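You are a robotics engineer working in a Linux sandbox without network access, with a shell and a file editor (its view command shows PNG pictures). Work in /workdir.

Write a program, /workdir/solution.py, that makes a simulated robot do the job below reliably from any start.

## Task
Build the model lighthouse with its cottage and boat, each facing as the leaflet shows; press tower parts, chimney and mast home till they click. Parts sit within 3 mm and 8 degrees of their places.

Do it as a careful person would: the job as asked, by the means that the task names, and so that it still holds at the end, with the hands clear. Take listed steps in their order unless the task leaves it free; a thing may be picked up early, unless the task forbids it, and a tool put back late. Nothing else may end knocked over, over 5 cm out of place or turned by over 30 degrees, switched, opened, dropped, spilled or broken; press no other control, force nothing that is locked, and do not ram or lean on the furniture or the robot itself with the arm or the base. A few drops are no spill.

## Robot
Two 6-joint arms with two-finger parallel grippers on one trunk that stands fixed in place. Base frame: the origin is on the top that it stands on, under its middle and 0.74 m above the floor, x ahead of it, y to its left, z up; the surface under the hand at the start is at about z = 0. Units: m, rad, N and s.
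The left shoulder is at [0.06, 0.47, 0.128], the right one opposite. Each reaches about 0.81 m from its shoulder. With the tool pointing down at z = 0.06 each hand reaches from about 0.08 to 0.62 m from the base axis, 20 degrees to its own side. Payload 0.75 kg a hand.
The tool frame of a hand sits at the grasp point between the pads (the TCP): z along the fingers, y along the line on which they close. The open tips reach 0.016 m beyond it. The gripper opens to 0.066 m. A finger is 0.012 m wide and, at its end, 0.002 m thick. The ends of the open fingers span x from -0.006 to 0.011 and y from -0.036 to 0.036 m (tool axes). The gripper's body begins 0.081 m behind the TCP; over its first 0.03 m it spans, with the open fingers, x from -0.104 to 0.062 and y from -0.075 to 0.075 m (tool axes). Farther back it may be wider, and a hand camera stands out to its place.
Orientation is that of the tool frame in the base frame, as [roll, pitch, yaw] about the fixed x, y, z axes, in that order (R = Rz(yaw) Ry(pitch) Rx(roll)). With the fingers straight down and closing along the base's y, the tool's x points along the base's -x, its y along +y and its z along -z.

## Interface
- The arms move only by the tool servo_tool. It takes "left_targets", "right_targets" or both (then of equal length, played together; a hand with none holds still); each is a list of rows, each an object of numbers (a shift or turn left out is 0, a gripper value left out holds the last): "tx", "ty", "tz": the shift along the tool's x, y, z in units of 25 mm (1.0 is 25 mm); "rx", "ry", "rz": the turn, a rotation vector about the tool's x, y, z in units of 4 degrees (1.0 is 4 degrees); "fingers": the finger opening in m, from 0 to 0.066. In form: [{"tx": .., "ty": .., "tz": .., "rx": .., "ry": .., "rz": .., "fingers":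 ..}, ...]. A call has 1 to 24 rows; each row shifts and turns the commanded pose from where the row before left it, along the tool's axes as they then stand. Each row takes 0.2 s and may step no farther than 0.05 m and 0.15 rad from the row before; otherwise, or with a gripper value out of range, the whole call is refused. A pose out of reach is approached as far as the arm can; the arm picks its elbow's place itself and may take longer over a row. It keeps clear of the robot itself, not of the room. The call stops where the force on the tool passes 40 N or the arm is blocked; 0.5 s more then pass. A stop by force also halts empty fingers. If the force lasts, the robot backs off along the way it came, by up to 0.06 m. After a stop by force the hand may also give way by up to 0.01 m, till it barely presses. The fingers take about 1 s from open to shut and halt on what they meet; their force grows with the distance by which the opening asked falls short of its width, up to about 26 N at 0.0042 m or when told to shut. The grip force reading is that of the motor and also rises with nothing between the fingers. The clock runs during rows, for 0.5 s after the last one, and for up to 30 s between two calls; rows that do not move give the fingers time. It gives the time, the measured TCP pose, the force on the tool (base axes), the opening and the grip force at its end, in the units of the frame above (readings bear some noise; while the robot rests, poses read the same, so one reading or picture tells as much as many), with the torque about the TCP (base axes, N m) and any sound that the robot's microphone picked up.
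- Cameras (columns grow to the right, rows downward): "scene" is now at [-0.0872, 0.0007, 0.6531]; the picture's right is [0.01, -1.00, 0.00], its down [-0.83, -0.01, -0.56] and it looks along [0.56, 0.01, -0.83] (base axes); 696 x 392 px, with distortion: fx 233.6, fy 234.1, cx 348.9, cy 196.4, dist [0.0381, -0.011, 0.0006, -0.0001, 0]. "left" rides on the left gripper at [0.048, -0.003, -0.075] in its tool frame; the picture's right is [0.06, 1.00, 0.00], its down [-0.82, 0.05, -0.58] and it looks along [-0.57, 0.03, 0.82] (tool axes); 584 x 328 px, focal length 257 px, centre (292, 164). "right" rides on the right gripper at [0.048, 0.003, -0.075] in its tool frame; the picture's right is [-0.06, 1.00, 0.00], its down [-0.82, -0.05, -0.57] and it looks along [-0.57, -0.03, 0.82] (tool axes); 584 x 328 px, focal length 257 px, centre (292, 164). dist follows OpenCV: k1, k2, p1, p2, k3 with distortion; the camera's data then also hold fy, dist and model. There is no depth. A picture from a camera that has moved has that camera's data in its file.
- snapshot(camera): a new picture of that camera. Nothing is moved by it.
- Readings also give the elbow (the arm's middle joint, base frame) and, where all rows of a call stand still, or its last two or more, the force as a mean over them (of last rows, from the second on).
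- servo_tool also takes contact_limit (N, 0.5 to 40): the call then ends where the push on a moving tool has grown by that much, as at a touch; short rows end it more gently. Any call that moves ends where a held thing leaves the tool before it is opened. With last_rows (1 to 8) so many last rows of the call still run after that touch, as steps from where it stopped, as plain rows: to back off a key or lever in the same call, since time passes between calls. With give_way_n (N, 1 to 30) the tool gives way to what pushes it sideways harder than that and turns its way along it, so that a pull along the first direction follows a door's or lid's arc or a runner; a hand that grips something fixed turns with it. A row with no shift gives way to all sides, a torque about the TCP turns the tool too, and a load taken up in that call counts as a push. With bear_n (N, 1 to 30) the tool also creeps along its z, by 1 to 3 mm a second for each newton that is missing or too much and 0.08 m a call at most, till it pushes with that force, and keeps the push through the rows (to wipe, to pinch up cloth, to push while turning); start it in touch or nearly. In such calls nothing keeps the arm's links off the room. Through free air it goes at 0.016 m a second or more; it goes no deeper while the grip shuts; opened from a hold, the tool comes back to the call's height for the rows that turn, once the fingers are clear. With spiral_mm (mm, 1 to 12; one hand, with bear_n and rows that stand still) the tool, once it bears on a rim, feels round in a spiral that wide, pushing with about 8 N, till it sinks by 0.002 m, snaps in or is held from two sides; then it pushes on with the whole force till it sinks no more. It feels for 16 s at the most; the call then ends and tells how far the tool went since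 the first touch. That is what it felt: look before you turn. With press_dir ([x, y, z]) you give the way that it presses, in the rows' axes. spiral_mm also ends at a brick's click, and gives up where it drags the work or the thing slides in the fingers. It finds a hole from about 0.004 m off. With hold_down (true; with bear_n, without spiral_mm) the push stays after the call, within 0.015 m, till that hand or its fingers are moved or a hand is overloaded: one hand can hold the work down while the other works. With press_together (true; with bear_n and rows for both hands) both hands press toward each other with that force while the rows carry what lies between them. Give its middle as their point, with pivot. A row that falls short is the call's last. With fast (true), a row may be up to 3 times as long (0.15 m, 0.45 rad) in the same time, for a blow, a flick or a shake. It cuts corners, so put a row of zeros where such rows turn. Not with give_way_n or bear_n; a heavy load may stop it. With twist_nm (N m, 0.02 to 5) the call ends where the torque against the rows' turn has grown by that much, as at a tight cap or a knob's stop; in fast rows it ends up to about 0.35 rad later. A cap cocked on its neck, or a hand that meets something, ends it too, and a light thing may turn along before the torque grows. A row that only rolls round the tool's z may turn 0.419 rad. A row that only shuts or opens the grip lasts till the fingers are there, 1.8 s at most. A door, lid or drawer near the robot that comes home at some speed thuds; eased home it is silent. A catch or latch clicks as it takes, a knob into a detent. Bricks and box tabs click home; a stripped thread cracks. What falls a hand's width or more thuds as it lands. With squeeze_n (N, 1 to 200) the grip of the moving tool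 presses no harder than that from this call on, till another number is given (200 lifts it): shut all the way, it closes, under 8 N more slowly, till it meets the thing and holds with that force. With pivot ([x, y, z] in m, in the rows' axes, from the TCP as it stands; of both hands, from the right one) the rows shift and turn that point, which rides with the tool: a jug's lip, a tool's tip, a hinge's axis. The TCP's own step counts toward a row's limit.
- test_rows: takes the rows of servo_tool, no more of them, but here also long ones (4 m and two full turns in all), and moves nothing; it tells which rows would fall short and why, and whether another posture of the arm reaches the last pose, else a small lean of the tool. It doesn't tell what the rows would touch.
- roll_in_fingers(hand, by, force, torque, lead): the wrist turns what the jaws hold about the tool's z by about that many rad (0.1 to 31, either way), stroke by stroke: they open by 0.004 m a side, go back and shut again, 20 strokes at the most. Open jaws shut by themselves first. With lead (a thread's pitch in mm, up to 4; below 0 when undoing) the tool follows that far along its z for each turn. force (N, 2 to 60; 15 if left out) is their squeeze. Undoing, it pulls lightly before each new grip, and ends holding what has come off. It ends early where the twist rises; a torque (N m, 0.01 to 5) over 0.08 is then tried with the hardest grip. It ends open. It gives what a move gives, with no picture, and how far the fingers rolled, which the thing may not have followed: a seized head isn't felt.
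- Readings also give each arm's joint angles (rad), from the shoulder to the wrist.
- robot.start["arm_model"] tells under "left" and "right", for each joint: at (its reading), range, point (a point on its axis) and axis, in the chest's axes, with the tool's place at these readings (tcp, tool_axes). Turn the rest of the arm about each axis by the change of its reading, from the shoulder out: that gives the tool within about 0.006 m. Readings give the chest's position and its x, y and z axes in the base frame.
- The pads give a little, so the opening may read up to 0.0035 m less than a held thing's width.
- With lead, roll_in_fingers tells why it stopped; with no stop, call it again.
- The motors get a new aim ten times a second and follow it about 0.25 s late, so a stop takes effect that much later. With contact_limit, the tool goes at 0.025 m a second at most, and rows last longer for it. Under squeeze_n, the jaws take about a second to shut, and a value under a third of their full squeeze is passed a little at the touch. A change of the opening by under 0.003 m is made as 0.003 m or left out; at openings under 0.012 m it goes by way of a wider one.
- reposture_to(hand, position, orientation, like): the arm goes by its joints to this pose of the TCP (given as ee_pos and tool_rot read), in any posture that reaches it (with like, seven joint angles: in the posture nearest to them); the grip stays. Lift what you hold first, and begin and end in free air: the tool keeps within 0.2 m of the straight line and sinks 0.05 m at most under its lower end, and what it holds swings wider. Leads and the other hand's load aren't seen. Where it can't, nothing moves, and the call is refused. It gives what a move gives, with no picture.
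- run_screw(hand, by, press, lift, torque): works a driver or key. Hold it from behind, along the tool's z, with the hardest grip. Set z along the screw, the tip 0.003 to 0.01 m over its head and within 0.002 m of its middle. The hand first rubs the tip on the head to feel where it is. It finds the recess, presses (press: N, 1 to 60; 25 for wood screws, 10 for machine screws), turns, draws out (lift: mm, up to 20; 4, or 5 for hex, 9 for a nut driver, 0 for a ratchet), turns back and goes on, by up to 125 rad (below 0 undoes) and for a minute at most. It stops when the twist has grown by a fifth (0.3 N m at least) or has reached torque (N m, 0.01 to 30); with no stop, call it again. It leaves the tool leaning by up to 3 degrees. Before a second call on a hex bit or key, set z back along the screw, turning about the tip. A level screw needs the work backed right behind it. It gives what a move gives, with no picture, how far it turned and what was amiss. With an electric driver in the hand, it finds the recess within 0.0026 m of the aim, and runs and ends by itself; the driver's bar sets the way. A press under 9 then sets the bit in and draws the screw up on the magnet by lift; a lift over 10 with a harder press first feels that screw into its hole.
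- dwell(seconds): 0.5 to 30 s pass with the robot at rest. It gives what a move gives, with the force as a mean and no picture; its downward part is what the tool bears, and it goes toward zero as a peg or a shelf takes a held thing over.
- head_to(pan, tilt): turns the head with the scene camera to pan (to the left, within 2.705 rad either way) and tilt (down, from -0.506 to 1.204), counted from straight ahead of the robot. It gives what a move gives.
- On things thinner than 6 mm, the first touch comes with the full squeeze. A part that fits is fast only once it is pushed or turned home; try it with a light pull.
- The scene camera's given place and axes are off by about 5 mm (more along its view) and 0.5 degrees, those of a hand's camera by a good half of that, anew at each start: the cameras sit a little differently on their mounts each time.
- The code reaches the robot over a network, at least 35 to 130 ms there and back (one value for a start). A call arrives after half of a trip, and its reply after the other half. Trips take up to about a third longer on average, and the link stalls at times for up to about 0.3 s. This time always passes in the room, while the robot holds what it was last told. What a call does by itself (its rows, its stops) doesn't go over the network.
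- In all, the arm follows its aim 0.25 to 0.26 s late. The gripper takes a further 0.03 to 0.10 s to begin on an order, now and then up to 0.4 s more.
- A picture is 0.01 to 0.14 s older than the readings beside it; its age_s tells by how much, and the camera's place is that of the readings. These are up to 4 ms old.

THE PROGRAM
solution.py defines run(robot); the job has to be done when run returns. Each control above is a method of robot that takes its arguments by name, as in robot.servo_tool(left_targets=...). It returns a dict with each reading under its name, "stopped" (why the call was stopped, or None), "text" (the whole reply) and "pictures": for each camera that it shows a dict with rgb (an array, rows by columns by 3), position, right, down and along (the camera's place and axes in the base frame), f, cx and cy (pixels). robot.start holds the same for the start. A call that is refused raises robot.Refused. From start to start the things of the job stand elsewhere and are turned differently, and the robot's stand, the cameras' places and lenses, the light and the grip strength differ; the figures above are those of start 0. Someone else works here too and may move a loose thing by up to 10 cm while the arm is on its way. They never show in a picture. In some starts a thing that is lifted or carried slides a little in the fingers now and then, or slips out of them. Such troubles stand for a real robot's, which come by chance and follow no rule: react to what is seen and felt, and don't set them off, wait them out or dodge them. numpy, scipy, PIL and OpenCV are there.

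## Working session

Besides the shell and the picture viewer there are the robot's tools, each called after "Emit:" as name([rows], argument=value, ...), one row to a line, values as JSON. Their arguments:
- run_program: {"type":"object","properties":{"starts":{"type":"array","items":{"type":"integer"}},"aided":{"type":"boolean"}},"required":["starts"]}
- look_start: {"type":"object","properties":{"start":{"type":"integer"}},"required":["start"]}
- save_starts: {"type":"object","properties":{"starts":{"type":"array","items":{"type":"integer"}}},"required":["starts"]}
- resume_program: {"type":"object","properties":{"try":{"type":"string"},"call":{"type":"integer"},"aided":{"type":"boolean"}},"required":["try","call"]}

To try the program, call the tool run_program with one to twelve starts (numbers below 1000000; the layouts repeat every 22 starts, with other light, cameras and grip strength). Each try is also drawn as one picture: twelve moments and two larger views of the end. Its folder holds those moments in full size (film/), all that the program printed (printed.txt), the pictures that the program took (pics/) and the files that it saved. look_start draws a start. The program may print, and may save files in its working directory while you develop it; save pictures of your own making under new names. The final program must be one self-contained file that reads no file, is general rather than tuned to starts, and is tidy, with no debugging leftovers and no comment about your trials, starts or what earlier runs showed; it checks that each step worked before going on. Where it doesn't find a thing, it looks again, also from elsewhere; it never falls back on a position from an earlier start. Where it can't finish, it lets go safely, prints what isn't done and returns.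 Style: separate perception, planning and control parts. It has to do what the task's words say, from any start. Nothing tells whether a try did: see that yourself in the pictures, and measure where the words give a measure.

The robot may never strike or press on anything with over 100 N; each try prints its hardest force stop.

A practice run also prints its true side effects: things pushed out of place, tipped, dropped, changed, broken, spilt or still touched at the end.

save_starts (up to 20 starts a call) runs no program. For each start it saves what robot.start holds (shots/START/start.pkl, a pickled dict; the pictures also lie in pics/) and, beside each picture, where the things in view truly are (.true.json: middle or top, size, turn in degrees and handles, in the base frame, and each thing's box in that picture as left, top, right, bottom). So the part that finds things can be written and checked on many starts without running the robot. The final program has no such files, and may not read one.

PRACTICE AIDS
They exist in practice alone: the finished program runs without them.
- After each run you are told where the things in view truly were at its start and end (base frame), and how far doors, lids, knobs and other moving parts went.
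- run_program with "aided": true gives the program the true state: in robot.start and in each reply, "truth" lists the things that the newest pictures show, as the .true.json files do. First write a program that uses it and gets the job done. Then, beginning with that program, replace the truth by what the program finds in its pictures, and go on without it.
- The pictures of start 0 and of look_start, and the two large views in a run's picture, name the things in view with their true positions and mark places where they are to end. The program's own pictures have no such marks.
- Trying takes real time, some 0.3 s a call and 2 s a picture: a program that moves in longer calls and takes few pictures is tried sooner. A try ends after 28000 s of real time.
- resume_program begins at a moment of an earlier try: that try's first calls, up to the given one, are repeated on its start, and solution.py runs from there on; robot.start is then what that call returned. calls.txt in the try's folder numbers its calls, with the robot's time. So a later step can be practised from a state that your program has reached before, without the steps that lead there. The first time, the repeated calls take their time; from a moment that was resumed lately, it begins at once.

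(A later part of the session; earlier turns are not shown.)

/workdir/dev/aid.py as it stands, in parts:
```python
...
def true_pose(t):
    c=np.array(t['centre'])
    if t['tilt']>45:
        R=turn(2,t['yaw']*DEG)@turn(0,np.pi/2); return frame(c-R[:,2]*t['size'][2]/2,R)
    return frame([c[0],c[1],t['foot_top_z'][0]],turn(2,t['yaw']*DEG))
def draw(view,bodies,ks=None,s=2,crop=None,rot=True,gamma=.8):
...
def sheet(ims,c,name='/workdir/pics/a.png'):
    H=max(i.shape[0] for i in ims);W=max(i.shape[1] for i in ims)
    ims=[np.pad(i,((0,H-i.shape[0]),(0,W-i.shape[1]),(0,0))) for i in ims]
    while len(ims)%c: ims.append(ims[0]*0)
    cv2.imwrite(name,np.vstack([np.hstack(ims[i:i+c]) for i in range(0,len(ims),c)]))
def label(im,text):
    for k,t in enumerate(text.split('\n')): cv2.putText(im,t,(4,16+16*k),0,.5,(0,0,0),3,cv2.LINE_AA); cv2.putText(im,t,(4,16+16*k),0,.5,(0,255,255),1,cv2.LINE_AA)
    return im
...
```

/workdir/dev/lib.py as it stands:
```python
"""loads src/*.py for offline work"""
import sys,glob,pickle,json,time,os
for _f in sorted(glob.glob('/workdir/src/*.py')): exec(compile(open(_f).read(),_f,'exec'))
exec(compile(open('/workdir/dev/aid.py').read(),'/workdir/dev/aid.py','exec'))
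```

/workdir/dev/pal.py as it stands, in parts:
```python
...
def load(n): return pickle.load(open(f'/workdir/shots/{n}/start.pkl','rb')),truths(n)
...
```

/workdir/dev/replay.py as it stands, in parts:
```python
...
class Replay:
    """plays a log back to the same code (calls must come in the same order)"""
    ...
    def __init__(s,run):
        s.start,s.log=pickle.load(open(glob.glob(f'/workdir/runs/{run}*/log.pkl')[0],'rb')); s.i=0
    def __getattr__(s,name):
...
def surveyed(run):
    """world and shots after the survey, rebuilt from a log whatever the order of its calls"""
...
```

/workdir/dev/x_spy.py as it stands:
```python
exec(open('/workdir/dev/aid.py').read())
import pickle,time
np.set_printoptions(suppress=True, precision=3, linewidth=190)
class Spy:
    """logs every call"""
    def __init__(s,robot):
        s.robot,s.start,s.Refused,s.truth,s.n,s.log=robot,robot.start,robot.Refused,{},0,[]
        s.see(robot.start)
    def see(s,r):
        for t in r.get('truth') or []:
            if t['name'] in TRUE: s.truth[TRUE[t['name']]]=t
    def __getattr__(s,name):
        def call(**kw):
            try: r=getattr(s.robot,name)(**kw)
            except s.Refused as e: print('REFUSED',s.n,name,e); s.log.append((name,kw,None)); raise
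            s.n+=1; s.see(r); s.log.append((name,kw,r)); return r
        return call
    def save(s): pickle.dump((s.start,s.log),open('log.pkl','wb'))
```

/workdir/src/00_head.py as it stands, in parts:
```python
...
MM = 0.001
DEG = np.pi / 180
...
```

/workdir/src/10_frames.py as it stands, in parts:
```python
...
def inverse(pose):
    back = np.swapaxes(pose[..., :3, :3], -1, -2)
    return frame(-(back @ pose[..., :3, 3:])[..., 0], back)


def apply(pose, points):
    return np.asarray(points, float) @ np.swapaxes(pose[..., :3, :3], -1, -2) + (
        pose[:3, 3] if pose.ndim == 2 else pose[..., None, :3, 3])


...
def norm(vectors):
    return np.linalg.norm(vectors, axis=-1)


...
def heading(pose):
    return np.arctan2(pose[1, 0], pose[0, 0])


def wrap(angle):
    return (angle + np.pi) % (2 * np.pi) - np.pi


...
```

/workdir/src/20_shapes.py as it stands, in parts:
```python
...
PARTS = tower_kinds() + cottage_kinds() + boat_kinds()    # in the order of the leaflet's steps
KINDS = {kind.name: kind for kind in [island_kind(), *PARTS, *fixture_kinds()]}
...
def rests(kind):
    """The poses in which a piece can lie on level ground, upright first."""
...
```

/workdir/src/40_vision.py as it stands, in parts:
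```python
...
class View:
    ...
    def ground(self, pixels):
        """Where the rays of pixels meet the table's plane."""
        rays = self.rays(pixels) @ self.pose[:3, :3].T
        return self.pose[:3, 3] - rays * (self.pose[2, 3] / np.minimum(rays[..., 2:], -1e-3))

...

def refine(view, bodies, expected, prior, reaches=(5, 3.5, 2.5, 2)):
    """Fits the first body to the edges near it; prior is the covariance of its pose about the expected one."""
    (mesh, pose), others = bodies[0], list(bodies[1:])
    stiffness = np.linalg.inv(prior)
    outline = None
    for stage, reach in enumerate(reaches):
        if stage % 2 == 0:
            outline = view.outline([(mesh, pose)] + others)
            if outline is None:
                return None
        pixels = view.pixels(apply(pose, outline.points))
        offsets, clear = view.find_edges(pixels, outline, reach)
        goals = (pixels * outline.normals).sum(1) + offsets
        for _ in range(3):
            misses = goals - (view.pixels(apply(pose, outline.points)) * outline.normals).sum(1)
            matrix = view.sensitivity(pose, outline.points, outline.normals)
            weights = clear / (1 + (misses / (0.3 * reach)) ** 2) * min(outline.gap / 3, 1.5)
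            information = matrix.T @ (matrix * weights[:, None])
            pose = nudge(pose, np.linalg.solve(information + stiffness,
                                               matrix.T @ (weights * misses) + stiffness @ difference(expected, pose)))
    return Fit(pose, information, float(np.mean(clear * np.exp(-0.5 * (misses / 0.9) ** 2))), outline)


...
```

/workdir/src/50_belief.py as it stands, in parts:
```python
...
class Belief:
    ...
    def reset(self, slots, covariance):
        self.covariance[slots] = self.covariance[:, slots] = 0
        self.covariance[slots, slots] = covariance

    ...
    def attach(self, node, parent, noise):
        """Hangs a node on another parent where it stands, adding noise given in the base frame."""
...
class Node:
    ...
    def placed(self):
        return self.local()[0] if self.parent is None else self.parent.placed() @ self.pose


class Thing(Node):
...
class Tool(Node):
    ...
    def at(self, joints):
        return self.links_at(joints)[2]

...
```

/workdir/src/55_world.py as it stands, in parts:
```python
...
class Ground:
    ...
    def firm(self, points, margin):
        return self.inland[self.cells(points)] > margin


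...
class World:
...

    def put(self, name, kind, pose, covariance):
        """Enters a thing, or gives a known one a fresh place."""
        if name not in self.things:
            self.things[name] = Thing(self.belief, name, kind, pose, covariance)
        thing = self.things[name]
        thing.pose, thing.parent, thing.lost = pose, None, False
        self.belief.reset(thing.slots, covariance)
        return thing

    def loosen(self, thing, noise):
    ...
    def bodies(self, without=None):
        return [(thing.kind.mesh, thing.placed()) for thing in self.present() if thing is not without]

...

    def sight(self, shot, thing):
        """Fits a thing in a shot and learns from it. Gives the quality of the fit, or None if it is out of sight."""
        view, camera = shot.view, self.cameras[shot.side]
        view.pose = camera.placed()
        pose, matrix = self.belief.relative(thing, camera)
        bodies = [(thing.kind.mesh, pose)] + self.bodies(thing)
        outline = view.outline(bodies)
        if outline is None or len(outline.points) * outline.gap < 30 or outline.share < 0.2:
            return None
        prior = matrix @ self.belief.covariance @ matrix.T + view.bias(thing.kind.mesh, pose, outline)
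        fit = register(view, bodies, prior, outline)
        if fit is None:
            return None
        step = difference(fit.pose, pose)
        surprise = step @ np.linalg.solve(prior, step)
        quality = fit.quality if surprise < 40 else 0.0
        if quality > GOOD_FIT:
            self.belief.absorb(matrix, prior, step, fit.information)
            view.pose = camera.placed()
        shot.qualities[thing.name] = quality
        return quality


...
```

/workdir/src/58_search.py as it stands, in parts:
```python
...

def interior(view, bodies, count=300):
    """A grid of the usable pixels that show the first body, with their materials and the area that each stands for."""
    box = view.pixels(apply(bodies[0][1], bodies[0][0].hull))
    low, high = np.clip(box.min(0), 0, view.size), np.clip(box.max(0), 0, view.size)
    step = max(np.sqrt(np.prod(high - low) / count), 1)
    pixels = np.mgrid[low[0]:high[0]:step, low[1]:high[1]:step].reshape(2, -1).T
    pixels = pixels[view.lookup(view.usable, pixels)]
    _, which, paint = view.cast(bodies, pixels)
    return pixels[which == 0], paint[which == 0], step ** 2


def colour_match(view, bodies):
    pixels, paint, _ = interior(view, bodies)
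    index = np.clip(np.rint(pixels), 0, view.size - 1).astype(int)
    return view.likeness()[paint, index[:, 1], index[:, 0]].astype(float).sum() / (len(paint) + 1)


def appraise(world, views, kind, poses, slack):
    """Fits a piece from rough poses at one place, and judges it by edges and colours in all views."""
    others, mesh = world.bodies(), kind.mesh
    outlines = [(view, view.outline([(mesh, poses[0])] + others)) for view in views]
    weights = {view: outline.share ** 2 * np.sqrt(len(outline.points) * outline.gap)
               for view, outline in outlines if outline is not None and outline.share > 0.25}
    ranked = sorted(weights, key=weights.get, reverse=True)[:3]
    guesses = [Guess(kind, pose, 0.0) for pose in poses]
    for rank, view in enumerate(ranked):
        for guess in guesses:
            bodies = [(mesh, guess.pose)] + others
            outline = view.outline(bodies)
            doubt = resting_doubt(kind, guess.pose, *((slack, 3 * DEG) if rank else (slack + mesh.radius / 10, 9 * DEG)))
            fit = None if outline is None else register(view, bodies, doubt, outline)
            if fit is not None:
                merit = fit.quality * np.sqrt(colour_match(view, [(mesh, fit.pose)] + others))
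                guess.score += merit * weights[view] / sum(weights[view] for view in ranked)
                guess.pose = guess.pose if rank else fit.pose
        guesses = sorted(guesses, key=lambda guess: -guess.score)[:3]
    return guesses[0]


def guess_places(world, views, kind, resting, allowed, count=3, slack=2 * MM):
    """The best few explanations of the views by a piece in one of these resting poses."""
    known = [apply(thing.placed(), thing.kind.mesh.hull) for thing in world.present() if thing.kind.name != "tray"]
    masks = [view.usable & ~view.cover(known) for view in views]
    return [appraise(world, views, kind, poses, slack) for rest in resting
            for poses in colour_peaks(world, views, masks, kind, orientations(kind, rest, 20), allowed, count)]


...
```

Emit:
run_program(starts=[1,2,3,5,6,7,8,9,10,11], aided=true)

```text
start 1: the program ran to its end; ended at 76 s after 38 calls; force stops 0; side effects: none; picture: runs/017_start1/film.png
truly, at the start (base frame, m): model island middle [0.506, 0.002, 0.02], turned 94.0 degrees; model beacon middle [0.651, -0.278, 0.02], turned 97.0 degrees; model cottage middle [0.587, 0.195, 0.022], turned -168.0 degrees; cottage roof middle [0.493, 0.344, 0.023], turned 55.0 degrees; model fishing boat middle [0.576, 0.365, 0.018], turned 53.0 degrees; wheelhouse middle [0.635, 0.374, 0.014], turned 168.0 degrees; tower foot middle [0.448, -0.23, 0.028], turned 82.0 degrees; wide red tower ring middle [0.561, -0.372, 0.026], turned 97.0 degrees; wide white tower ring middle [0.636, -0.202, 0.026], turned 97.0 degrees; narrow red tower ring middle [0.546, -0.288, 0.026], turned 97.0 degrees; narrow white tower ring middle [0.66, -0.355, 0.026], turned 97.0 degrees; tower gallery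 middle [0.462, -0.384, 0.015], turned 97.0 degrees; lantern glass middle [0.452, -0.305, 0.023], turned 97.0 degrees; lantern dome middle [0.541, -0.208, 0.024], turned 97.0 degrees; model chimney middle [0.393, 0.086, 0.007], turned 103.0 degrees; model mast middle [0.64, 0.21, 0.036], turned 90.0 degrees
truly, at the end (base frame, m): model island middle [0.506, 0.002, 0.02], turned 94.0 degrees; model beacon middle [0.651, -0.278, 0.02], turned 97.0 degrees; model cottage middle [0.587, 0.195, 0.022], turned -168.0 degrees; cottage roof middle [0.493, 0.344, 0.023], turned 55.0 degrees; model fishing boat middle [0.576, 0.365, 0.018], turned 53.0 degrees; wheelhouse middle [0.635, 0.374, 0.014], turned 168.0 degrees; tower foot middle [0.448, -0.23, 0.028], turned 82.0 degrees; wide red tower ring middle [0.561, -0.372, 0.026], turned 97.0 degrees; wide white tower ring middle [0.636, -0.202, 0.026], turned 97.0 degrees; narrow red tower ring middle [0.546, -0.288, 0.026], turned 97.0 degrees; narrow white tower ring middle [0.66, -0.355, 0.026], turned 97.0 degrees; tower gallery middle [0.462, -0.384, 0.015], turned 97.0 degrees; lantern glass middle [0.452, -0.305, 0.023], turned 97.0 degrees; lantern dome middle [0.541, -0.208, 0.024], turned 97.0 degrees; model chimney middle [0.393, 0.086, 0.007], turned 103.0 degrees; model mast middle [0.64, 0.21, 0.036], turned 90.0 degrees
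{'leaflet': ([0.223, 0.027], 92), 'island': ([0.508, -0.01], 94), 'first tray': ([0.537, 0.264], 90), 'second tray': ([0.553, -0.301], 97)} 10 43
[{'isl': 0.77, 'sec': 0.82}, {'isl': 0.79, 'sec': 0.82}, {'fir': 0.76, 'isl': 0.81, 'sec': 0.82}, {'fir': 0.85}, {'isl': 0.84, 'fir': 0.79}, {'isl': 0.83, 'fir': 0.8}, {'sec': 0.9}, {'sec': 0.76, 'isl': 0.85, 'fir': 0.87}]
island error [8.9 -5.8 0.3 | -0.0 0.1 -0.2] 38 88 75.9

start 2: the program ran to its end; ended at 76 s after 38 calls; force stops 0; side effects: none; picture: runs/017_start2/film.png
truly, at the start (base frame, m): model island middle [0.509, -0.05, 0.02], turned 85.0 degrees; model beacon middle [0.625, -0.354, 0.02], turned 88.0 degrees; model cottage middle [0.507, 0.146, 0.022], turned 139.0 degrees; cottage roof middle [0.424, 0.234, 0.023], turned -95.0 degrees; model fishing boat middle [0.593, 0.303, 0.018], turned -155.0 degrees; wheelhouse middle [0.471, 0.326, 0.014], turned -14.0 degrees; tower foot middle [0.434, -0.274, 0.028], turned 73.0 degrees; wide red tower ring middle [0.522, -0.433, 0.026], turned 88.0 degrees; wide white tower ring middle [0.624, -0.277, 0.026], turned 88.0 degrees; narrow red tower ring middle [0.521, -0.348, 0.026], turned 88.0 degrees; narrow white tower ring middle [0.622, -0.432, 0.026], turned 88.0 degrees; tower gallery middle [0.422, -0.429, 0.015], turned 88.0 degrees; lantern glass middle [0.425, -0.349, 0.023], turned 88.0 degrees; lantern dome middle [0.529, -0.268, 0.024], turned 88.0 degrees; model chimney middle [0.588, 0.12, 0.011], turned -142.0 degrees; model mast middle [0.64, 0.16, 0.036], turned 90.0 degrees
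truly, at the end (base frame, m): model island middle [0.509, -0.05, 0.02], turned 85.0 degrees; model beacon middle [0.625, -0.354, 0.02], turned 88.0 degrees; model cottage middle [0.507, 0.146, 0.022], turned 139.0 degrees; cottage roof middle [0.424, 0.234, 0.023], turned -95.0 degrees; model fishing boat middle [0.593, 0.303, 0.018], turned -155.0 degrees; wheelhouse middle [0.471, 0.326, 0.014], turned -14.0 degrees; tower foot middle [0.434, -0.274, 0.028], turned 73.0 degrees; wide red tower ring middle [0.522, -0.433, 0.026], turned 88.0 degrees; wide white tower ring middle [0.624, -0.277, 0.026], turned 88.0 degrees; narrow red tower ring middle [0.521, -0.348, 0.026], turned 88.0 degrees; narrow white tower ring middle [0.622, -0.432, 0.026], turned 88.0 degrees; tower gallery middle [0.422, -0.429, 0.015], turned 88.0 degrees; lantern glass middle [0.425, -0.349, 0.023], turned 88.0 degrees; lantern dome middle [0.529, -0.268, 0.024], turned 88.0 degrees; model chimney middle [0.588, 0.12, 0.011], turned -142.0 degrees; model mast middle [0.64, 0.16, 0.036], turned 90.0 degrees
{'leaflet': ([0.242, 0.032], 100), 'island': ([0.522, -0.053], 85), 'first tray': ([0.554, 0.227], -90), 'second tray': ([0.536, -0.358], 87)} 10 39
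[{'isl': 0.86, 'sec': 0.83}, {'isl': 0.82, 'fir': 0.93, 'sec': 0.84}, {'fir': 0.9}, {'fir': 0.83, 'isl': 0.85, 'sec': 0.85}, {'isl': 0.84, 'fir': 0.86}, {'isl': 0.82}, {'sec': 0.91}, {'sec': 0.72, 'isl': 0.82, 'fir': 0.88}]
island error [6.5 -0.1 0.3 | 0.0 0.0 -0.4] 38 87 76.1

start 3: the program ran to its end; ended at 78 s after 38 calls; force stops 0; side effects: none; picture: runs/017_start3/film.png
truly, at the start (base frame, m): model island middle [0.517, -0.013, 0.02], turned 86.0 degrees; model beacon middle [0.638, -0.317, 0.02], turned 88.0 degrees; model cottage middle [0.394, 0.067, 0.018], turned -92.0 degrees; cottage roof middle [0.468, 0.298, 0.023], turned 129.0 degrees; model fishing boat middle [0.548, 0.359, 0.018], turned -2.0 degrees; wheelhouse middle [0.656, 0.313, 0.014], turned -127.0 degrees; tower foot middle [0.446, -0.238, 0.028], turned 73.0 degrees; wide red tower ring middle [0.535, -0.396, 0.026], turned 88.0 degrees; wide white tower ring middle [0.636, -0.239, 0.026], turned 88.0 degrees; narrow red tower ring middle [0.533, -0.311, 0.026], turned 88.0 degrees; narrow white tower ring middle [0.636, -0.395, 0.026], turned 88.0 degrees; tower gallery middle [0.435, -0.393, 0.015], turned 88.0 degrees; lantern glass middle [0.438, -0.313, 0.023], turned 88.0 degrees; lantern dome middle [0.541, -0.231, 0.024], turned 88.0 degrees; model chimney middle [0.431, 0.216, 0.011], turned 116.0 degrees; model mast middle [0.639, 0.215, 0.036], turned 89.0 degrees
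truly, at the end (base frame, m): model island middle [0.517, -0.013, 0.02], turned 86.0 degrees; model beacon middle [0.638, -0.317, 0.02], turned 88.0 degrees; model cottage middle [0.394, 0.067, 0.018], turned -92.0 degrees; cottage roof middle [0.468, 0.298, 0.023], turned 129.0 degrees; model fishing boat middle [0.548, 0.359, 0.018], turned -2.0 degrees; wheelhouse middle [0.656, 0.313, 0.014], turned -127.0 degrees; tower foot middle [0.446, -0.238, 0.028], turned 73.0 degrees; wide red tower ring middle [0.535, -0.396, 0.026], turned 88.0 degrees; wide white tower ring middle [0.636, -0.239, 0.026], turned 88.0 degrees; narrow red tower ring middle [0.533, -0.311, 0.026], turned 88.0 degrees; narrow white tower ring middle [0.636, -0.395, 0.026], turned 88.0 degrees; tower gallery middle [0.435, -0.393, 0.015], turned 88.0 degrees; lantern glass middle [0.438, -0.313, 0.023], turned 88.0 degrees; lantern dome middle [0.541, -0.231, 0.024], turned 88.0 degrees; model chimney middle [0.431, 0.216, 0.011], turned 116.0 degrees; model mast middle [0.639, 0.215, 0.036], turned 89.0 degrees
{'leaflet': ([0.211, -0.104], 105), 'island': ([0.524, -0.017], 86), 'first tray': ([0.546, 0.284], -91), 'second tray': ([0.543, -0.32], -93)} 10 49
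[{'isl': 0.81, 'sec': 0.8}, {'isl': 0.77, 'fir': 0.97}, {'fir': 0.87}, {'fir': 0.87, 'isl': 0.84, 'sec': 0.82}, {'isl': 0.8, 'fir': 0.84}, {'isl': 0.74, 'fir': 0.77}, {'sec': 0.87}, {'sec': 0.74, 'isl': 0.69, 'fir': 0.92}]
island error [7.7 0.4 0.3 | 0.1 0.1 0.2] 38 93 77.8

start 5: the program ran to its end; ended at 77 s after 38 calls; force stops 0; side effects: none; picture: runs/017_start5/film.png
truly, at the start (base frame, m): model island middle [0.52, -0.01, 0.02], turned 90.0 degrees; model beacon middle [0.63, -0.29, 0.02], turned 93.0 degrees; model cottage middle [0.394, 0.029, 0.018], turned 145.0 degrees; cottage roof middle [0.49, 0.336, 0.023], turned -166.0 degrees; model fishing boat middle [0.618, 0.373, 0.018], turned -97.0 degrees; wheelhouse middle [0.607, 0.276, 0.014], turned -60.0 degrees; tower foot middle [0.431, -0.228, 0.028], turned 78.0 degrees; wide red tower ring middle [0.534, -0.378, 0.026], turned 93.0 degrees; wide white tower ring middle [0.621, -0.213, 0.026], turned 93.0 degrees; narrow red tower ring middle [0.525, -0.293, 0.026], turned 93.0 degrees; narrow white tower ring middle [0.634, -0.368, 0.026], turned 93.0 degrees; tower gallery middle [0.434, -0.383, 0.015], turned 93.0 degrees; lantern glass middle [0.43, -0.303, 0.023], turned 93.0 degrees; lantern dome middle [0.526, -0.213, 0.024], turned 93.0 degrees; model chimney middle [0.621, 0.063, 0.007], turned -138.0 degrees; model mast middle [0.64, 0.21, 0.036], turned 90.0 degrees
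truly, at the end (base frame, m): model island middle [0.52, -0.01, 0.02], turned 90.0 degrees; model beacon middle [0.63, -0.29, 0.02], turned 93.0 degrees; model cottage middle [0.394, 0.029, 0.018], turned 145.0 degrees; cottage roof middle [0.49, 0.336, 0.023], turned -166.0 degrees; model fishing boat middle [0.618, 0.373, 0.018], turned -97.0 degrees; wheelhouse middle [0.607, 0.276, 0.014], turned -60.0 degrees; tower foot middle [0.431, -0.228, 0.028], turned 78.0 degrees; wide red tower ring middle [0.534, -0.378, 0.026], turned 93.0 degrees; wide white tower ring middle [0.621, -0.213, 0.026], turned 93.0 degrees; narrow red tower ring middle [0.525, -0.293, 0.026], turned 93.0 degrees; narrow white tower ring middle [0.634, -0.368, 0.026], turned 93.0 degrees; tower gallery middle [0.434, -0.383, 0.015], turned 93.0 degrees; lantern glass middle [0.43, -0.303, 0.023], turned 93.0 degrees; lantern dome middle [0.526, -0.213, 0.024], turned 93.0 degrees; model chimney middle [0.621, 0.063, 0.007], turned -138.0 degrees; model mast middle [0.64, 0.21, 0.036], turned 90.0 degrees
{'leaflet': ([0.199, -0.106], 84), 'island': ([0.513, -0.016], 91), 'first tray': ([0.528, 0.27], 90), 'second tray': ([0.522, -0.302], 93)} 10 45
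[{'isl': 0.88, 'fir': 0.98, 'sec': 0.83}, {'isl': 0.89, 'sec': 0.8}, {'fir': 0.87, 'isl': 0.86, 'sec': 0.77}, {'fir': 0.85}, {'isl': 0.86, 'fir': 0.89}, {'isl': 0.77, 'sec': 0.92}, {'sec': 0.83}, {'sec': 0.72, 'isl': 0.78, 'fir': 0.89}]
island error [-2.6 -2.2 0.2 | 0.0 0.1 -0.1] 38 90 76.8

start 6: the program ran to its end; ended at 82 s after 39 calls; force stops 0; side effects: none; picture: runs/017_start6/film.png
truly, at the start (base frame, m): model island middle [0.52, 0.04, 0.02], turned 90.0 degrees; model beacon middle [0.64, -0.251, 0.02], turned 85.0 degrees; model cottage middle [0.395, 0.312, 0.022], turned -83.0 degrees; cottage roof middle [0.49, 0.423, 0.023], turned -161.0 degrees; model fishing boat middle [0.562, 0.413, 0.018], turned -105.0 degrees; wheelhouse middle [0.566, 0.301, 0.014], turned -60.0 degrees; tower foot middle [0.452, -0.163, 0.028], turned 70.0 degrees; wide red tower ring middle [0.533, -0.325, 0.026], turned 85.0 degrees; wide white tower ring middle [0.641, -0.174, 0.026], turned 85.0 degrees; narrow red tower ring middle [0.535, -0.24, 0.026], turned 85.0 degrees; narrow white tower ring middle [0.633, -0.329, 0.026], turned 85.0 degrees; tower gallery middle [0.434, -0.317, 0.015], turned 85.0 degrees; lantern glass middle [0.44, -0.237, 0.023], turned 85.0 degrees; lantern dome middle [0.547, -0.161, 0.024], turned 85.0 degrees; model chimney middle [0.415, 0.095, 0.007], turned 141.0 degrees; model mast middle [0.625, 0.254, 0.036], turned 88.0 degrees
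truly, at the end (base frame, m): model island middle [0.52, 0.04, 0.02], turned 90.0 degrees; model beacon middle [0.64, -0.251, 0.02], turned 85.0 degrees; model cottage middle [0.395, 0.312, 0.022], turned -83.0 degrees; cottage roof middle [0.49, 0.423, 0.023], turned -161.0 degrees; model fishing boat middle [0.562, 0.413, 0.018], turned -105.0 degrees; wheelhouse middle [0.566, 0.301, 0.014], turned -60.0 degrees; tower foot middle [0.452, -0.163, 0.028], turned 70.0 degrees; wide red tower ring middle [0.533, -0.325, 0.026], turned 85.0 degrees; wide white tower ring middle [0.641, -0.174, 0.026], turned 85.0 degrees; narrow red tower ring middle [0.535, -0.24, 0.026], turned 85.0 degrees; narrow white tower ring middle [0.633, -0.329, 0.026], turned 85.0 degrees; tower gallery middle [0.434, -0.317, 0.015], turned 85.0 degrees; lantern glass middle [0.44, -0.237, 0.023], turned 85.0 degrees; lantern dome middle [0.547, -0.161, 0.024], turned 85.0 degrees; model chimney middle [0.415, 0.095, 0.007], turned 141.0 degrees; model mast middle [0.625, 0.254, 0.036], turned 88.0 degrees
{'leaflet': ([0.187, -0.032], 94), 'island': ([0.508, 0.043], 91), 'first tray': ([0.515, 0.325], -92), 'second tray': ([0.525, -0.237], -95)} 10 56
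[{'isl': 0.82, 'sec': 0.82}, {'isl': 0.78, 'fir': 0.89}, {'fir': 0.82}, {'fir': 0.86, 'isl': 0.84, 'sec': 0.81}, {'isl': 0.84, 'fir': 0.81, 'sec': 0.94}, {'isl': 0.82, 'fir': 0.82}, {'sec': 0.88}, {'sec': 0.7, 'isl': 0.77, 'fir': 0.83}]
island error [-3.7 3.0 0.2 | 0.1 0.1 0.2] 39 103 81.4

start 7: the program ran to its end; ended at 81 s after 40 calls; force stops 0; side effects: none; picture: runs/017_start7/film.png
truly, at the start (base frame, m): model island middle [0.489, -0.001, 0.02], turned 96.0 degrees; model beacon middle [0.65, -0.295, 0.02], turned 86.0 degrees; model cottage middle [0.554, 0.199, 0.022], turned -164.0 degrees; cottage roof middle [0.598, 0.268, 0.023], turned -14.0 degrees; model fishing boat middle [0.57, 0.374, 0.018], turned 175.0 degrees; wheelhouse middle [0.474, 0.283, 0.014], turned 7.0 degrees; tower foot middle [0.46, -0.211, 0.028], turned 71.0 degrees; wide red tower ring middle [0.545, -0.372, 0.026], turned 86.0 degrees; wide white tower ring middle [0.65, -0.218, 0.026], turned 86.0 degrees; narrow red tower ring middle [0.545, -0.287, 0.026], turned 86.0 degrees; narrow white tower ring middle [0.645, -0.373, 0.026], turned 86.0 degrees; tower gallery middle [0.445, -0.366, 0.015], turned 86.0 degrees; lantern glass middle [0.45, -0.286, 0.023], turned 86.0 degrees; lantern dome middle [0.555, -0.207, 0.024], turned 86.0 degrees; model chimney middle [0.405, 0.167, 0.01], turned 106.0 degrees; model mast middle [0.619, 0.217, 0.036], turned 90.0 degrees
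truly, at the end (base frame, m): model island middle [0.489, -0.001, 0.02], turned 96.0 degrees; model beacon middle [0.65, -0.295, 0.02], turned 86.0 degrees; model cottage middle [0.554, 0.199, 0.022], turned -164.0 degrees; cottage roof middle [0.598, 0.268, 0.023], turned -14.0 degrees; model fishing boat middle [0.57, 0.374, 0.018], turned 175.0 degrees; wheelhouse middle [0.474, 0.283, 0.014], turned 7.0 degrees; tower foot middle [0.46, -0.211, 0.028], turned 71.0 degrees; wide red tower ring middle [0.545, -0.372, 0.026], turned 86.0 degrees; wide white tower ring middle [0.65, -0.218, 0.026], turned 86.0 degrees; narrow red tower ring middle [0.545, -0.287, 0.026], turned 86.0 degrees; narrow white tower ring middle [0.645, -0.373, 0.026], turned 86.0 degrees; tower gallery middle [0.445, -0.366, 0.015], turned 86.0 degrees; lantern glass middle [0.45, -0.286, 0.023], turned 86.0 degrees; lantern dome middle [0.555, -0.207, 0.024], turned 86.0 degrees; model chimney middle [0.405, 0.167, 0.01], turned 106.0 degrees; model mast middle [0.619, 0.217, 0.036], turned 90.0 degrees
{'leaflet': ([0.199, -0.015], 81), 'island': ([0.489, 0.007], 95), 'first tray': ([0.515, 0.295], -90), 'second tray': ([0.534, -0.274], -93)} 12 56
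[{'isl': 0.84, 'sec': 0.8}, {'isl': 0.83, 'sec': 0.72}, {'fir': 0.83}, {'fir': 0.8, 'isl': 0.83, 'sec': 0.83}, {'isl': 0.79, 'fir': 0.84}, {'isl': 0.77, 'sec': 0.9}, {'sec': 0.86}, {'sec': 0.75, 'isl': 0.78, 'fir': 0.83}]
island error [-1.8 7.7 0.2 | 0.0 0.1 0.1] 40 101 80.5

start 8: the program ran to its end; ended at 79 s after 40 calls; force stops 0; side effects: none; picture: runs/017_start8/film.png
truly, at the start (base frame, m): model island middle [0.504, -0.027, 0.02], turned 179.0 degrees; model beacon middle [0.622, -0.345, 0.02], turned 87.0 degrees; model cottage middle [0.414, 0.214, 0.022], turned 68.0 degrees; cottage roof middle [0.424, 0.323, 0.023], turned -8.0 degrees; model fishing boat middle [0.547, 0.299, 0.018], turned -15.0 degrees; wheelhouse middle [0.477, 0.215, 0.014], turned 137.0 degrees; tower foot middle [0.43, -0.263, 0.028], turned 72.0 degrees; wide red tower ring middle [0.518, -0.423, 0.026], turned 87.0 degrees; wide white tower ring middle [0.62, -0.267, 0.026], turned 87.0 degrees; narrow red tower ring middle [0.517, -0.338, 0.026], turned 87.0 degrees; narrow white tower ring middle [0.618, -0.422, 0.026], turned 87.0 degrees; tower gallery middle [0.418, -0.418, 0.015], turned 87.0 degrees; lantern glass middle [0.422, -0.338, 0.023], turned 87.0 degrees; lantern dome middle [0.526, -0.258, 0.024], turned 87.0 degrees; model chimney middle [0.539, 0.074, 0.007], turned 28.0 degrees; model mast middle [0.64, 0.16, 0.036], turned 90.0 degrees
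truly, at the end (base frame, m): model island middle [0.504, -0.027, 0.02], turned 179.0 degrees; model beacon middle [0.622, -0.345, 0.02], turned 87.0 degrees; model cottage middle [0.414, 0.214, 0.022], turned 68.0 degrees; cottage roof middle [0.424, 0.323, 0.023], turned -8.0 degrees; model fishing boat middle [0.547, 0.299, 0.018], turned -15.0 degrees; wheelhouse middle [0.477, 0.215, 0.014], turned 137.0 degrees; tower foot middle [0.43, -0.263, 0.028], turned 72.0 degrees; wide red tower ring middle [0.518, -0.423, 0.026], turned 87.0 degrees; wide white tower ring middle [0.62, -0.267, 0.026], turned 87.0 degrees; narrow red tower ring middle [0.517, -0.338, 0.026], turned 87.0 degrees; narrow white tower ring middle [0.618, -0.422, 0.026], turned 87.0 degrees; tower gallery middle [0.418, -0.418, 0.015], turned 87.0 degrees; lantern glass middle [0.422, -0.338, 0.023], turned 87.0 degrees; lantern dome middle [0.526, -0.258, 0.024], turned 87.0 degrees; model chimney middle [0.539, 0.074, 0.007], turned 28.0 degrees; model mast middle [0.64, 0.16, 0.036], turned 90.0 degrees
{'leaflet': ([0.223, -0.029], 84), 'island': ([0.505, -0.031], 179), 'first tray': ([0.536, 0.223], 90), 'second tray': ([0.518, -0.34], 87)} 12 47
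[{'isl': 0.8, 'sec': 0.84}, {'isl': 0.79, 'fir': 0.61, 'sec': 0.83}, {'fir': 0.45, 'isl': 0.4, 'sec': 0.65}, {'fir': 0.35, 'isl': 0.9}, {'isl': 0.83, 'fir': 0.62}, {'isl': 0.84, 'fir': 0.4}, {'sec': 0.86}, {'sec': 0.71, 'isl': 0.76, 'fir': 0.49}]
island error [6.6 9.8 -0.2 | 0.0 0.1 -0.9] 40 91 78.5

start 9: the program ran to its end; ended at 76 s after 38 calls; force stops 0; side effects: none; picture: runs/017_start9/film.png
truly, at the start (base frame, m): model island middle [0.516, -0.018, 0.02], turned 14.0 degrees; model beacon middle [0.631, -0.293, 0.02], turned 95.0 degrees; model cottage middle [0.449, 0.21, 0.022], turned 99.0 degrees; cottage roof middle [0.432, 0.348, 0.023], turned -93.0 degrees; model fishing boat middle [0.531, 0.311, 0.018], turned 0.0 degrees; wheelhouse middle [0.632, 0.236, 0.014], turned 97.0 degrees; tower foot middle [0.431, -0.237, 0.028], turned 80.0 degrees; wide red tower ring middle [0.539, -0.384, 0.026], turned 95.0 degrees; wide white tower ring middle [0.62, -0.217, 0.026], turned 95.0 degrees; narrow red tower ring middle [0.527, -0.3, 0.026], turned 95.0 degrees; narrow white tower ring middle [0.638, -0.371, 0.026], turned 95.0 degrees; tower gallery middle [0.439, -0.392, 0.015], turned 95.0 degrees; lantern glass middle [0.432, -0.312, 0.023], turned 95.0 degrees; lantern dome middle [0.525, -0.219, 0.024], turned 95.0 degrees; model chimney middle [0.601, 0.11, 0.007], turned -58.0 degrees; model mast middle [0.644, 0.206, 0.036], turned 89.0 degrees
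truly, at the end (base frame, m): model island middle [0.516, -0.018, 0.02], turned 14.0 degrees; model beacon middle [0.631, -0.293, 0.02], turned 95.0 degrees; model cottage middle [0.449, 0.21, 0.022], turned 99.0 degrees; cottage roof middle [0.432, 0.348, 0.023], turned -93.0 degrees; model fishing boat middle [0.531, 0.311, 0.018], turned 0.0 degrees; wheelhouse middle [0.632, 0.236, 0.014], turned 97.0 degrees; tower foot middle [0.431, -0.237, 0.028], turned 80.0 degrees; wide red tower ring middle [0.539, -0.384, 0.026], turned 95.0 degrees; wide white tower ring middle [0.62, -0.217, 0.026], turned 95.0 degrees; narrow red tower ring middle [0.527, -0.3, 0.026], turned 95.0 degrees; narrow white tower ring middle [0.638, -0.371, 0.026], turned 95.0 degrees; tower gallery middle [0.439, -0.392, 0.015], turned 95.0 degrees; lantern glass middle [0.432, -0.312, 0.023], turned 95.0 degrees; lantern dome middle [0.525, -0.219, 0.024], turned 95.0 degrees; model chimney middle [0.601, 0.11, 0.007], turned -58.0 degrees; model mast middle [0.644, 0.206, 0.036], turned 89.0 degrees
{'leaflet': ([0.234, 0.008], 87), 'island': ([0.524, -0.012], 15), 'first tray': ([0.547, 0.28], 90), 'second tray': ([0.539, -0.293], 95)} 10 42
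[{'isl': 0.9, 'fir': 0.87, 'sec': 0.8}, {'isl': 0.88, 'sec': 0.93}, {'fir': 0.83}, {'fir': 0.88, 'isl': 0.88, 'sec': 0.83}, {'isl': 0.76, 'fir': 0.91, 'sec': 0.95}, {'isl': 0.75, 'fir': 0.91}, {'sec': 0.75, 'isl': 0.76, 'fir': 0.9}, {'sec': 0.88}]
island error [2.4 3.1 0.1 | 0.0 0.1 0.8] 38 88 76.4

start 10: the program ran to its end; ended at 80 s after 39 calls; force stops 0; side effects: none; picture: runs/017_start10/film.png
truly, at the start (base frame, m): model island middle [0.518, -0.026, 0.02], turned 92.0 degrees; model beacon middle [0.658, -0.306, 0.02], turned 88.0 degrees; model cottage middle [0.402, 0.019, 0.018], turned -99.0 degrees; cottage roof middle [0.569, 0.359, 0.023], turned -63.0 degrees; model fishing boat middle [0.612, 0.284, 0.018], turned 5.0 degrees; wheelhouse middle [0.544, 0.261, 0.014], turned 135.0 degrees; tower foot middle [0.466, -0.227, 0.028], turned 73.0 degrees; wide red tower ring middle [0.555, -0.386, 0.026], turned 88.0 degrees; wide white tower ring middle [0.656, -0.229, 0.026], turned 88.0 degrees; narrow red tower ring middle [0.553, -0.3, 0.026], turned 88.0 degrees; narrow white tower ring middle [0.655, -0.384, 0.026], turned 88.0 degrees; tower gallery middle [0.455, -0.382, 0.015], turned 88.0 degrees; lantern glass middle [0.458, -0.302, 0.023], turned 88.0 degrees; lantern dome middle [0.561, -0.221, 0.024], turned 88.0 degrees; model chimney middle [0.666, 0.058, 0.007], turned 156.0 degrees; model mast middle [0.616, 0.214, 0.036], turned 84.0 degrees
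truly, at the end (base frame, m): model island middle [0.518, -0.026, 0.02], turned 92.0 degrees; model beacon middle [0.658, -0.306, 0.02], turned 88.0 degrees; model cottage middle [0.402, 0.019, 0.018], turned -99.0 degrees; cottage roof middle [0.569, 0.359, 0.023], turned -63.0 degrees; model fishing boat middle [0.612, 0.284, 0.018], turned 5.0 degrees; wheelhouse middle [0.544, 0.261, 0.014], turned 135.0 degrees; tower foot middle [0.466, -0.227, 0.028], turned 73.0 degrees; wide red tower ring middle [0.555, -0.386, 0.026], turned 88.0 degrees; wide white tower ring middle [0.656, -0.229, 0.026], turned 88.0 degrees; narrow red tower ring middle [0.553, -0.3, 0.026], turned 88.0 degrees; narrow white tower ring middle [0.655, -0.384, 0.026], turned 88.0 degrees; tower gallery middle [0.455, -0.382, 0.015], turned 88.0 degrees; lantern glass middle [0.458, -0.302, 0.023], turned 88.0 degrees; lantern dome middle [0.561, -0.221, 0.024], turned 88.0 degrees; model chimney middle [0.666, 0.058, 0.007], turned 156.0 degrees; model mast middle [0.616, 0.214, 0.036], turned 84.0 degrees
{'leaflet': ([0.199, -0.132], 87), 'island': ([0.508, -0.024], 93), 'first tray': ([0.512, 0.289], -96), 'second tray': ([0.555, -0.298], 88)} 10 50
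[{'isl': 0.81, 'sec': 0.77}, {'isl': 0.84, 'sec': 0.74}, {'fir': 0.83}, {'fir': 0.87, 'isl': 0.82, 'sec': 0.85}, {'isl': 0.88, 'fir': 0.89}, {'isl': 0.83, 'fir': 0.89}, {'sec': 0.9}, {'sec': 0.72, 'isl': 0.84, 'fir': 0.94}]
island error [1.2 0.3 0.1 | -0.1 0.0 -0.2] 39 96 80.0

start 11: the program ran to its end; ended at 82 s after 38 calls; force stops 0; side effects: none; picture: runs/017_start11/film.png
truly, at the start (base frame, m): model island middle [0.52, -0.017, 0.02], turned 87.0 degrees; model beacon middle [0.616, -0.304, 0.02], turned 86.0 degrees; model cottage middle [0.45, 0.183, 0.022], turned -86.0 degrees; cottage roof middle [0.461, 0.304, 0.023], turned -107.0 degrees; model fishing boat middle [0.651, 0.381, 0.018], turned 143.0 degrees; wheelhouse middle [0.666, 0.254, 0.014], turned -46.0 degrees; tower foot middle [0.426, -0.22, 0.028], turned 71.0 degrees; wide red tower ring middle [0.511, -0.381, 0.026], turned 86.0 degrees; wide white tower ring middle [0.616, -0.227, 0.026], turned 86.0 degrees; narrow red tower ring middle [0.511, -0.296, 0.026], turned 86.0 degrees; narrow white tower ring middle [0.611, -0.382, 0.026], turned 86.0 degrees; tower gallery middle [0.411, -0.374, 0.015], turned 86.0 degrees; lantern glass middle [0.416, -0.295, 0.023], turned 86.0 degrees; lantern dome middle [0.521, -0.216, 0.024], turned 86.0 degrees; model chimney middle [0.408, 0.109, 0.007], turned 80.0 degrees; model mast middle [0.64, 0.21, 0.036], turned 90.0 degrees
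truly, at the end (base frame, m): model island middle [0.52, -0.017, 0.02], turned 87.0 degrees; model beacon middle [0.616, -0.304, 0.02], turned 86.0 degrees; model cottage middle [0.45, 0.183, 0.022], turned -86.0 degrees; cottage roof middle [0.461, 0.304, 0.023], turned -107.0 degrees; model fishing boat middle [0.651, 0.381, 0.018], turned 143.0 degrees; wheelhouse middle [0.666, 0.254, 0.014], turned -46.0 degrees; tower foot middle [0.426, -0.22, 0.028], turned 71.0 degrees; wide red tower ring middle [0.511, -0.381, 0.026], turned 86.0 degrees; wide white tower ring middle [0.616, -0.227, 0.026], turned 86.0 degrees; narrow red tower ring middle [0.511, -0.296, 0.026], turned 86.0 degrees; narrow white tower ring middle [0.611, -0.382, 0.026], turned 86.0 degrees; tower gallery middle [0.411, -0.374, 0.015], turned 86.0 degrees; lantern glass middle [0.416, -0.295, 0.023], turned 86.0 degrees; lantern dome middle [0.521, -0.216, 0.024], turned 86.0 degrees; model chimney middle [0.408, 0.109, 0.007], turned 80.0 degrees; model mast middle [0.64, 0.21, 0.036], turned 90.0 degrees
{'leaflet': ([0.197, -0.05], 99), 'island': ([0.529, -0.018], 87), 'first tray': ([0.549, 0.283], 90), 'second tray': ([0.523, -0.303], 86)} 10 52
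[{'isl': 0.78, 'sec': 0.79}, {'isl': 0.85, 'sec': 0.75}, {'fir': 0.79, 'isl': 0.85, 'sec': 0.8}, {'fir': 0.86}, {'isl': 0.83, 'fir': 0.82, 'sec': 0.97}, {'isl': 0.86, 'fir': 0.89}, {'sec': 0.75, 'isl': 0.78, 'fir': 0.9}, {'sec': 0.89}]
island error [5.9 -0.5 0.5 | 0.1 0.0 0.2] 38 98 82.0
```

```bash
cd /workdir/dev && cat >> replay.py <<'E'
def cached(run):
    f=f'/tmp/sv_{run}.pkl'
    if not os.path.exists(f):
        d=surveyed(run)
        for v in [s.view for s in d[1]]+d[2]: v.maps={}
        pickle.dump(d,open(f,'wb'))
    d=pickle.load(open(f,'rb'))
    for t in d[0].things.values(): t.kind=KINDS[t.kind.name]
    return d
RUNS=[os.path.basename(r) for r in sorted(glob.glob('/workdir/runs/01[678]_*'),key=lambda r:int(r.split('start')[1]))]
E
sed -i 's#/workdir/runs/{run}\*/log.pkl#/workdir/runs/{run}/log.pkl#' replay.py
python3 - <<'E' &
from replay import *
for r in RUNS[::2]: cached(r)
E
python3 - <<'E'
from replay import *
for r in RUNS[1::2]: cached(r)
E
wait; python3 - <<'E'
from replay import *
R=Replay('017_start8'); w,shots,scenes,T=cached('017_start8')
sheet([label(draw(s.view,w.bodies(),s=.9),str({k[:3]:round(v,2) for k,v in s.qualities.items()})) for s in shots[:6]],3)
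print(w.tools['left'].errors[:6]/DEG,w.tools['left'].errors[6:9]/MM)
E
```

```text
[-1.008  0.599 -0.646  1.068  1.489  0.402] [2.48  4.875 0.044]
```

View /workdir/pics/a.png

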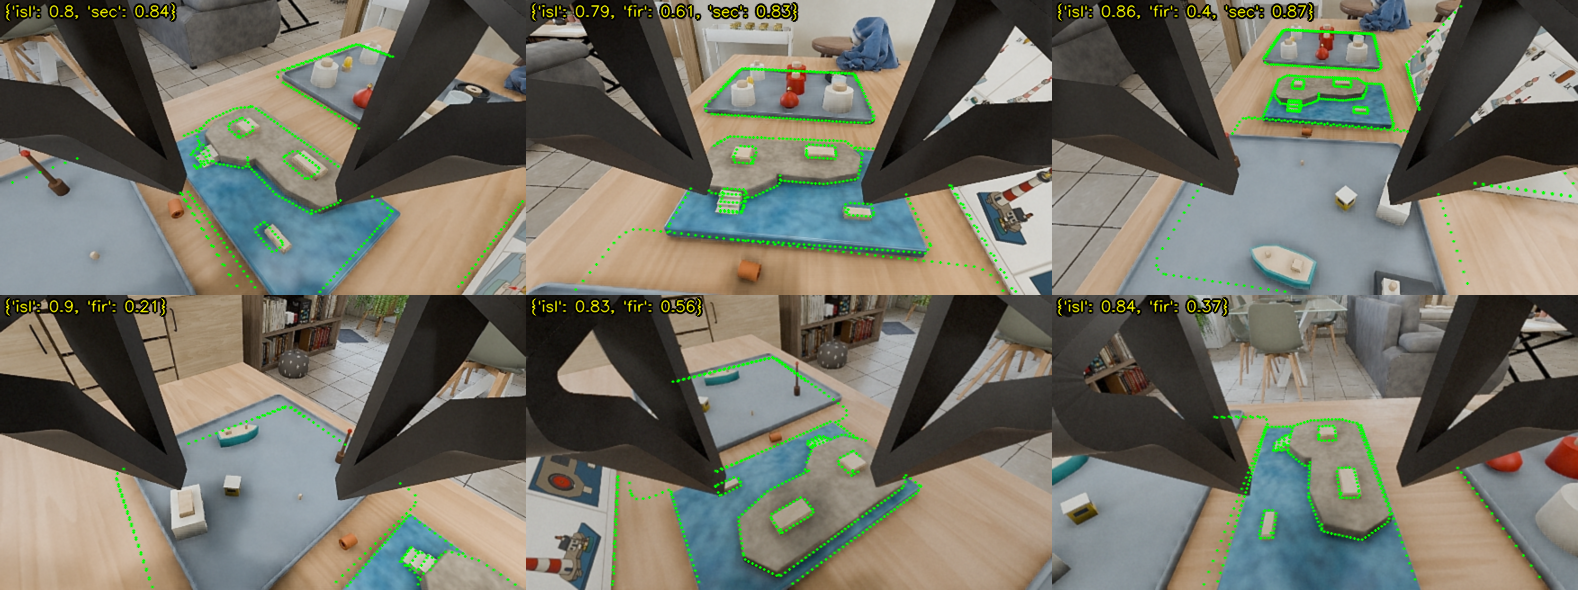

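```bash
cd /workdir && python3 - <<'E'
p='/workdir/src/55_world.py'; s=open(p).read()
s=s.replace('''        quality = fit.quality if surprise < 40 else 0.0
''','''        colours = colour_match(view, [(thing.kind.mesh, fit.pose)] + bodies[1:])
        quality = fit.quality * min(colours / 0.45, 1) if surprise < 30 else 0.0
''')
s=s.replace('''    def put(self, name, kind, pose, covariance):
        """Enters a thing, or gives a known one a fresh place."""
        if name not in self.things:
            self.things[name] = Thing(self.belief, name, kind, pose, covariance)
        thing = self.things[name]
        thing.pose, thing.parent, thing.lost = pose, None, False
        self.belief.reset(thing.slots, covariance)
        return thing
''','''    def put(self, name, kind, pose, covariance, beside=None):
        """Enters a thing, or gives a known one a fresh place. The covariance may be relative to another node."""
        if name not in self.things:
            self.things[name] = Thing(self.belief, name, kind, pose, covariance)
        thing = self.things[name]
        thing.pose, thing.parent, thing.lost = pose if beside is None else inverse(beside.placed()) @ pose, beside, False
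        self.belief.reset(thing.slots, np.zeros((6, 6)))
        self.belief.attach(thing, None, covariance)
        return thing
''')
s=s.replace('''    def sight(self, shot, thing):''','''    def views(self, shots):
        """The views of shots, placed by what is now known about the arms."""
        for shot in shots:
            shot.view.pose = self.tools[shot.side].at(shot.joints) @ self.cameras[shot.side].pose
        return [shot.view for shot in shots]

    def sight(self, shot, thing):''')
open(p,'w').write(s)
p='/workdir/src/58_search.py'; s=open(p).read()
a=s.index('def interior('); b=s.index('def appraise(')
blk=s[a:b]; s=s[:a]+s[b:]
open(p,'w').write(s)
p='/workdir/src/40_vision.py'; s=open(p).read()
s=s.replace('def refine(view',blk+'def refine(view')
open(p,'w').write(s)
E
cd dev; rm /tmp/sv_*; cat > t20.py <<'E'
from replay import *
ims=[]
for run in [r for r in RUNS if r.split('start')[1] in sys.argv[1:]]:
    w,shots,scenes,T=cached(run); views=w.views(shots); off=w.things['island'].placed()@inverse(true_pose(T['island']))
    out=[]; t0=time.time()
    for k in PARTS:
        t=time.time(); rs=rests(k)[:1] if k.name!='chimney' else [r for r in rests(k) if abs(r[2,2])<.5]
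        G=sorted(guess_places(w,views,k,rs,lambda p:w.ground.firm(p,0),3,slack=3*MM),key=lambda g:-g.score)
        P=off@true_pose(T[k.name]); d=[norm(apply(g.pose,k.mesh.middle)-apply(P,k.mesh.middle)) for g in G]
        good=[g for g,x in zip(G,d) if x<.012]; bad=[g.score for g,x in zip(G,d) if x>=.012]
        out.append('%s %s/%.2f'%(k.name[:4]+k.name[-8:-5]*(' ' in k.name),('%.2f'%good[0].score+('' if k.round else '(%d)'%np.degrees(wrap(heading(good[0].pose)-heading(P))))) if good else '--',max(bad,default=0)))
    print(run[4:],'%.0fs'%(time.time()-t0),' '.join(out),flush=True)
E
(python3 t20.py 0 1 2 3 4 5 > /tmp/a.txt &  python3 t20.py 6 7 8 9 10 11 > /tmp/b.txt; wait); cat /tmp/a.txt /tmp/b.txt
```

```text
start0 36s foot 0.69(-1)/0.05 widered 0.68/0.23 wideite 0.70/0.05 narrred 0.70/0.34 narrite --/0.41 gall 0.48/0.29 beac 0.55/0.31 glas --/0.32 dome 0.76/0.38 cott --/0.19 roof 0.70(0)/0.34 chim 0.76/0.38 boat 0.66(0)/0.20 whee 0.63(177)/0.34 mast --/0.21
start1 33s foot 0.69(-161)/0.16 widered 0.74/0.28 wideite 0.76/0.33 narrred 0.77/0.39 narrite 0.75/0.43 gall 0.58/0.15 beac 0.57/0.32 glas --/0.40 dome 0.68/0.47 cott --/0.33 roof 0.67(0)/0.36 chim 0.72/0.21 boat 0.48(6)/0.18 whee 0.68(178)/0.19 mast 0.65/0.27
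start2 32s foot 0.71(-162)/0.41 widered 0.74/0.27 wideite 0.76/0.32 narrred 0.74/0.39 narrite 0.76/0.40 gall --/0.34 beac 0.66/0.58 glas --/0.38 dome 0.76/0.44 cott 0.74(0)/0.34 roof 0.69(0)/0.32 chim 0.68/0.46 boat 0.65(0)/0.27 whee 0.71(179)/0.16 mast 0.64/0.18
start3 32s foot 0.60(22)/0.34 widered 0.61/0.23 wideite 0.74/0.25 narrred 0.63/0.35 narrite 0.74/0.42 gall 0.54/0.16 beac 0.57/0.47 glas --/0.37 dome 0.70/0.50 cott --/0.34 roof 0.62(0)/0.23 chim 0.64/0.24 boat 0.60(-1)/0.11 whee 0.64(-179)/0.33 mast 0.51/0.24
start4 32s foot 0.61(-82)/0.26 widered 0.61/0.23 wideite 0.59/0.26 narrred 0.61/0.38 narrite 0.62/0.29 gall --/0.32 beac 0.46/0.39 glas 0.40/0.32 dome 0.67/0.37 cott 0.69(0)/0.26 roof 0.61(-1)/0.22 chim 0.68/0.22 boat 0.64(0)/0.16 whee 0.63(179)/0.14 mast --/0.23
start5 30s foot 0.67(-175)/0.32 widered 0.68/0.25 wideite 0.75/0.31 narrred 0.70/0.36 narrite 0.75/0.40 gall 0.55/0.32 beac 0.61/0.31 glas --/0.37 dome 0.72/0.43 cott --/0.30 roof 0.67(0)/0.21 chim 0.82/0.00 boat 0.68(0)/0.13 whee 0.73(179)/0.41 mast 0.57/0.22
start6 35s foot --/0.05 widered 0.67/0.22 wideite --/0.26 narrred 0.70/0.39 narrite 0.73/0.21 gall 0.61/0.20 beac 0.52/0.17 glas --/0.25 dome 0.69/0.44 cott --/0.05 roof 0.66(0)/0.27 chim 0.76/0.26 boat 0.62(0)/0.26 whee 0.65(178)/0.18 mast 0.64/0.37
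start7 38s foot 0.72(-137)/0.37 widered 0.68/0.24 wideite 0.75/0.33 narrred 0.70/0.41 narrite 0.75/0.49 gall 0.52/0.19 beac 0.54/0.00 glas --/0.36 dome --/0.55 cott 0.72(0)/0.33 roof 0.71(0)/0.37 chim 0.68/0.28 boat 0.65(0)/0.18 whee 0.71(93)/0.19 mast 0.64/0.13
start8 30s foot 0.70(-166)/0.22 widered 0.72/0.28 wideite 0.84/0.29 narrred 0.75/0.37 narrite --/0.39 gall 0.60/0.41 beac 0.56/0.00 glas --/0.34 dome 0.79/0.49 cott --/0.31 roof 0.67(-5)/0.28 chim 0.85/0.24 boat 0.77(0)/0.54 whee 0.78(0)/0.25 mast 0.68/0.29
start9 30s foot --/0.09 widered 0.65/0.24 wideite --/0.07 narrred 0.65/0.35 narrite --/0.06 gall 0.53/0.18 beac 0.59/0.39 glas --/0.35 dome 0.72/0.47 cott --/0.09 roof 0.63(0)/0.31 chim 0.77/0.00 boat 0.64(0)/0.27 whee 0.59(-179)/0.15 mast --/0.46
start10 30s foot 0.66(-1)/0.09 widered 0.68/0.26 wideite 0.72/0.26 narrred 0.74/0.30 narrite 0.71/0.39 gall 0.58/0.25 beac 0.63/0.00 glas --/0.35 dome 0.67/0.47 cott --/0.29 roof 0.64(0)/0.25 chim 0.70/0.23 boat 0.68(0)/0.44 whee 0.67(-88)/0.31 mast 0.62/0.26
start11 27s foot --/0.05 widered 0.66/0.40 wideite --/0.02 narrred 0.67/0.34 narrite --/0.02 gall --/0.41 beac 0.56/0.51 glas --/0.33 dome 0.74/0.46 cott --/0.11 roof 0.75(0)/0.20 chim 0.72/0.00 boat 0.67(0)/0.47 whee 0.58(101)/0.17 mast 0.69/0.27
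```

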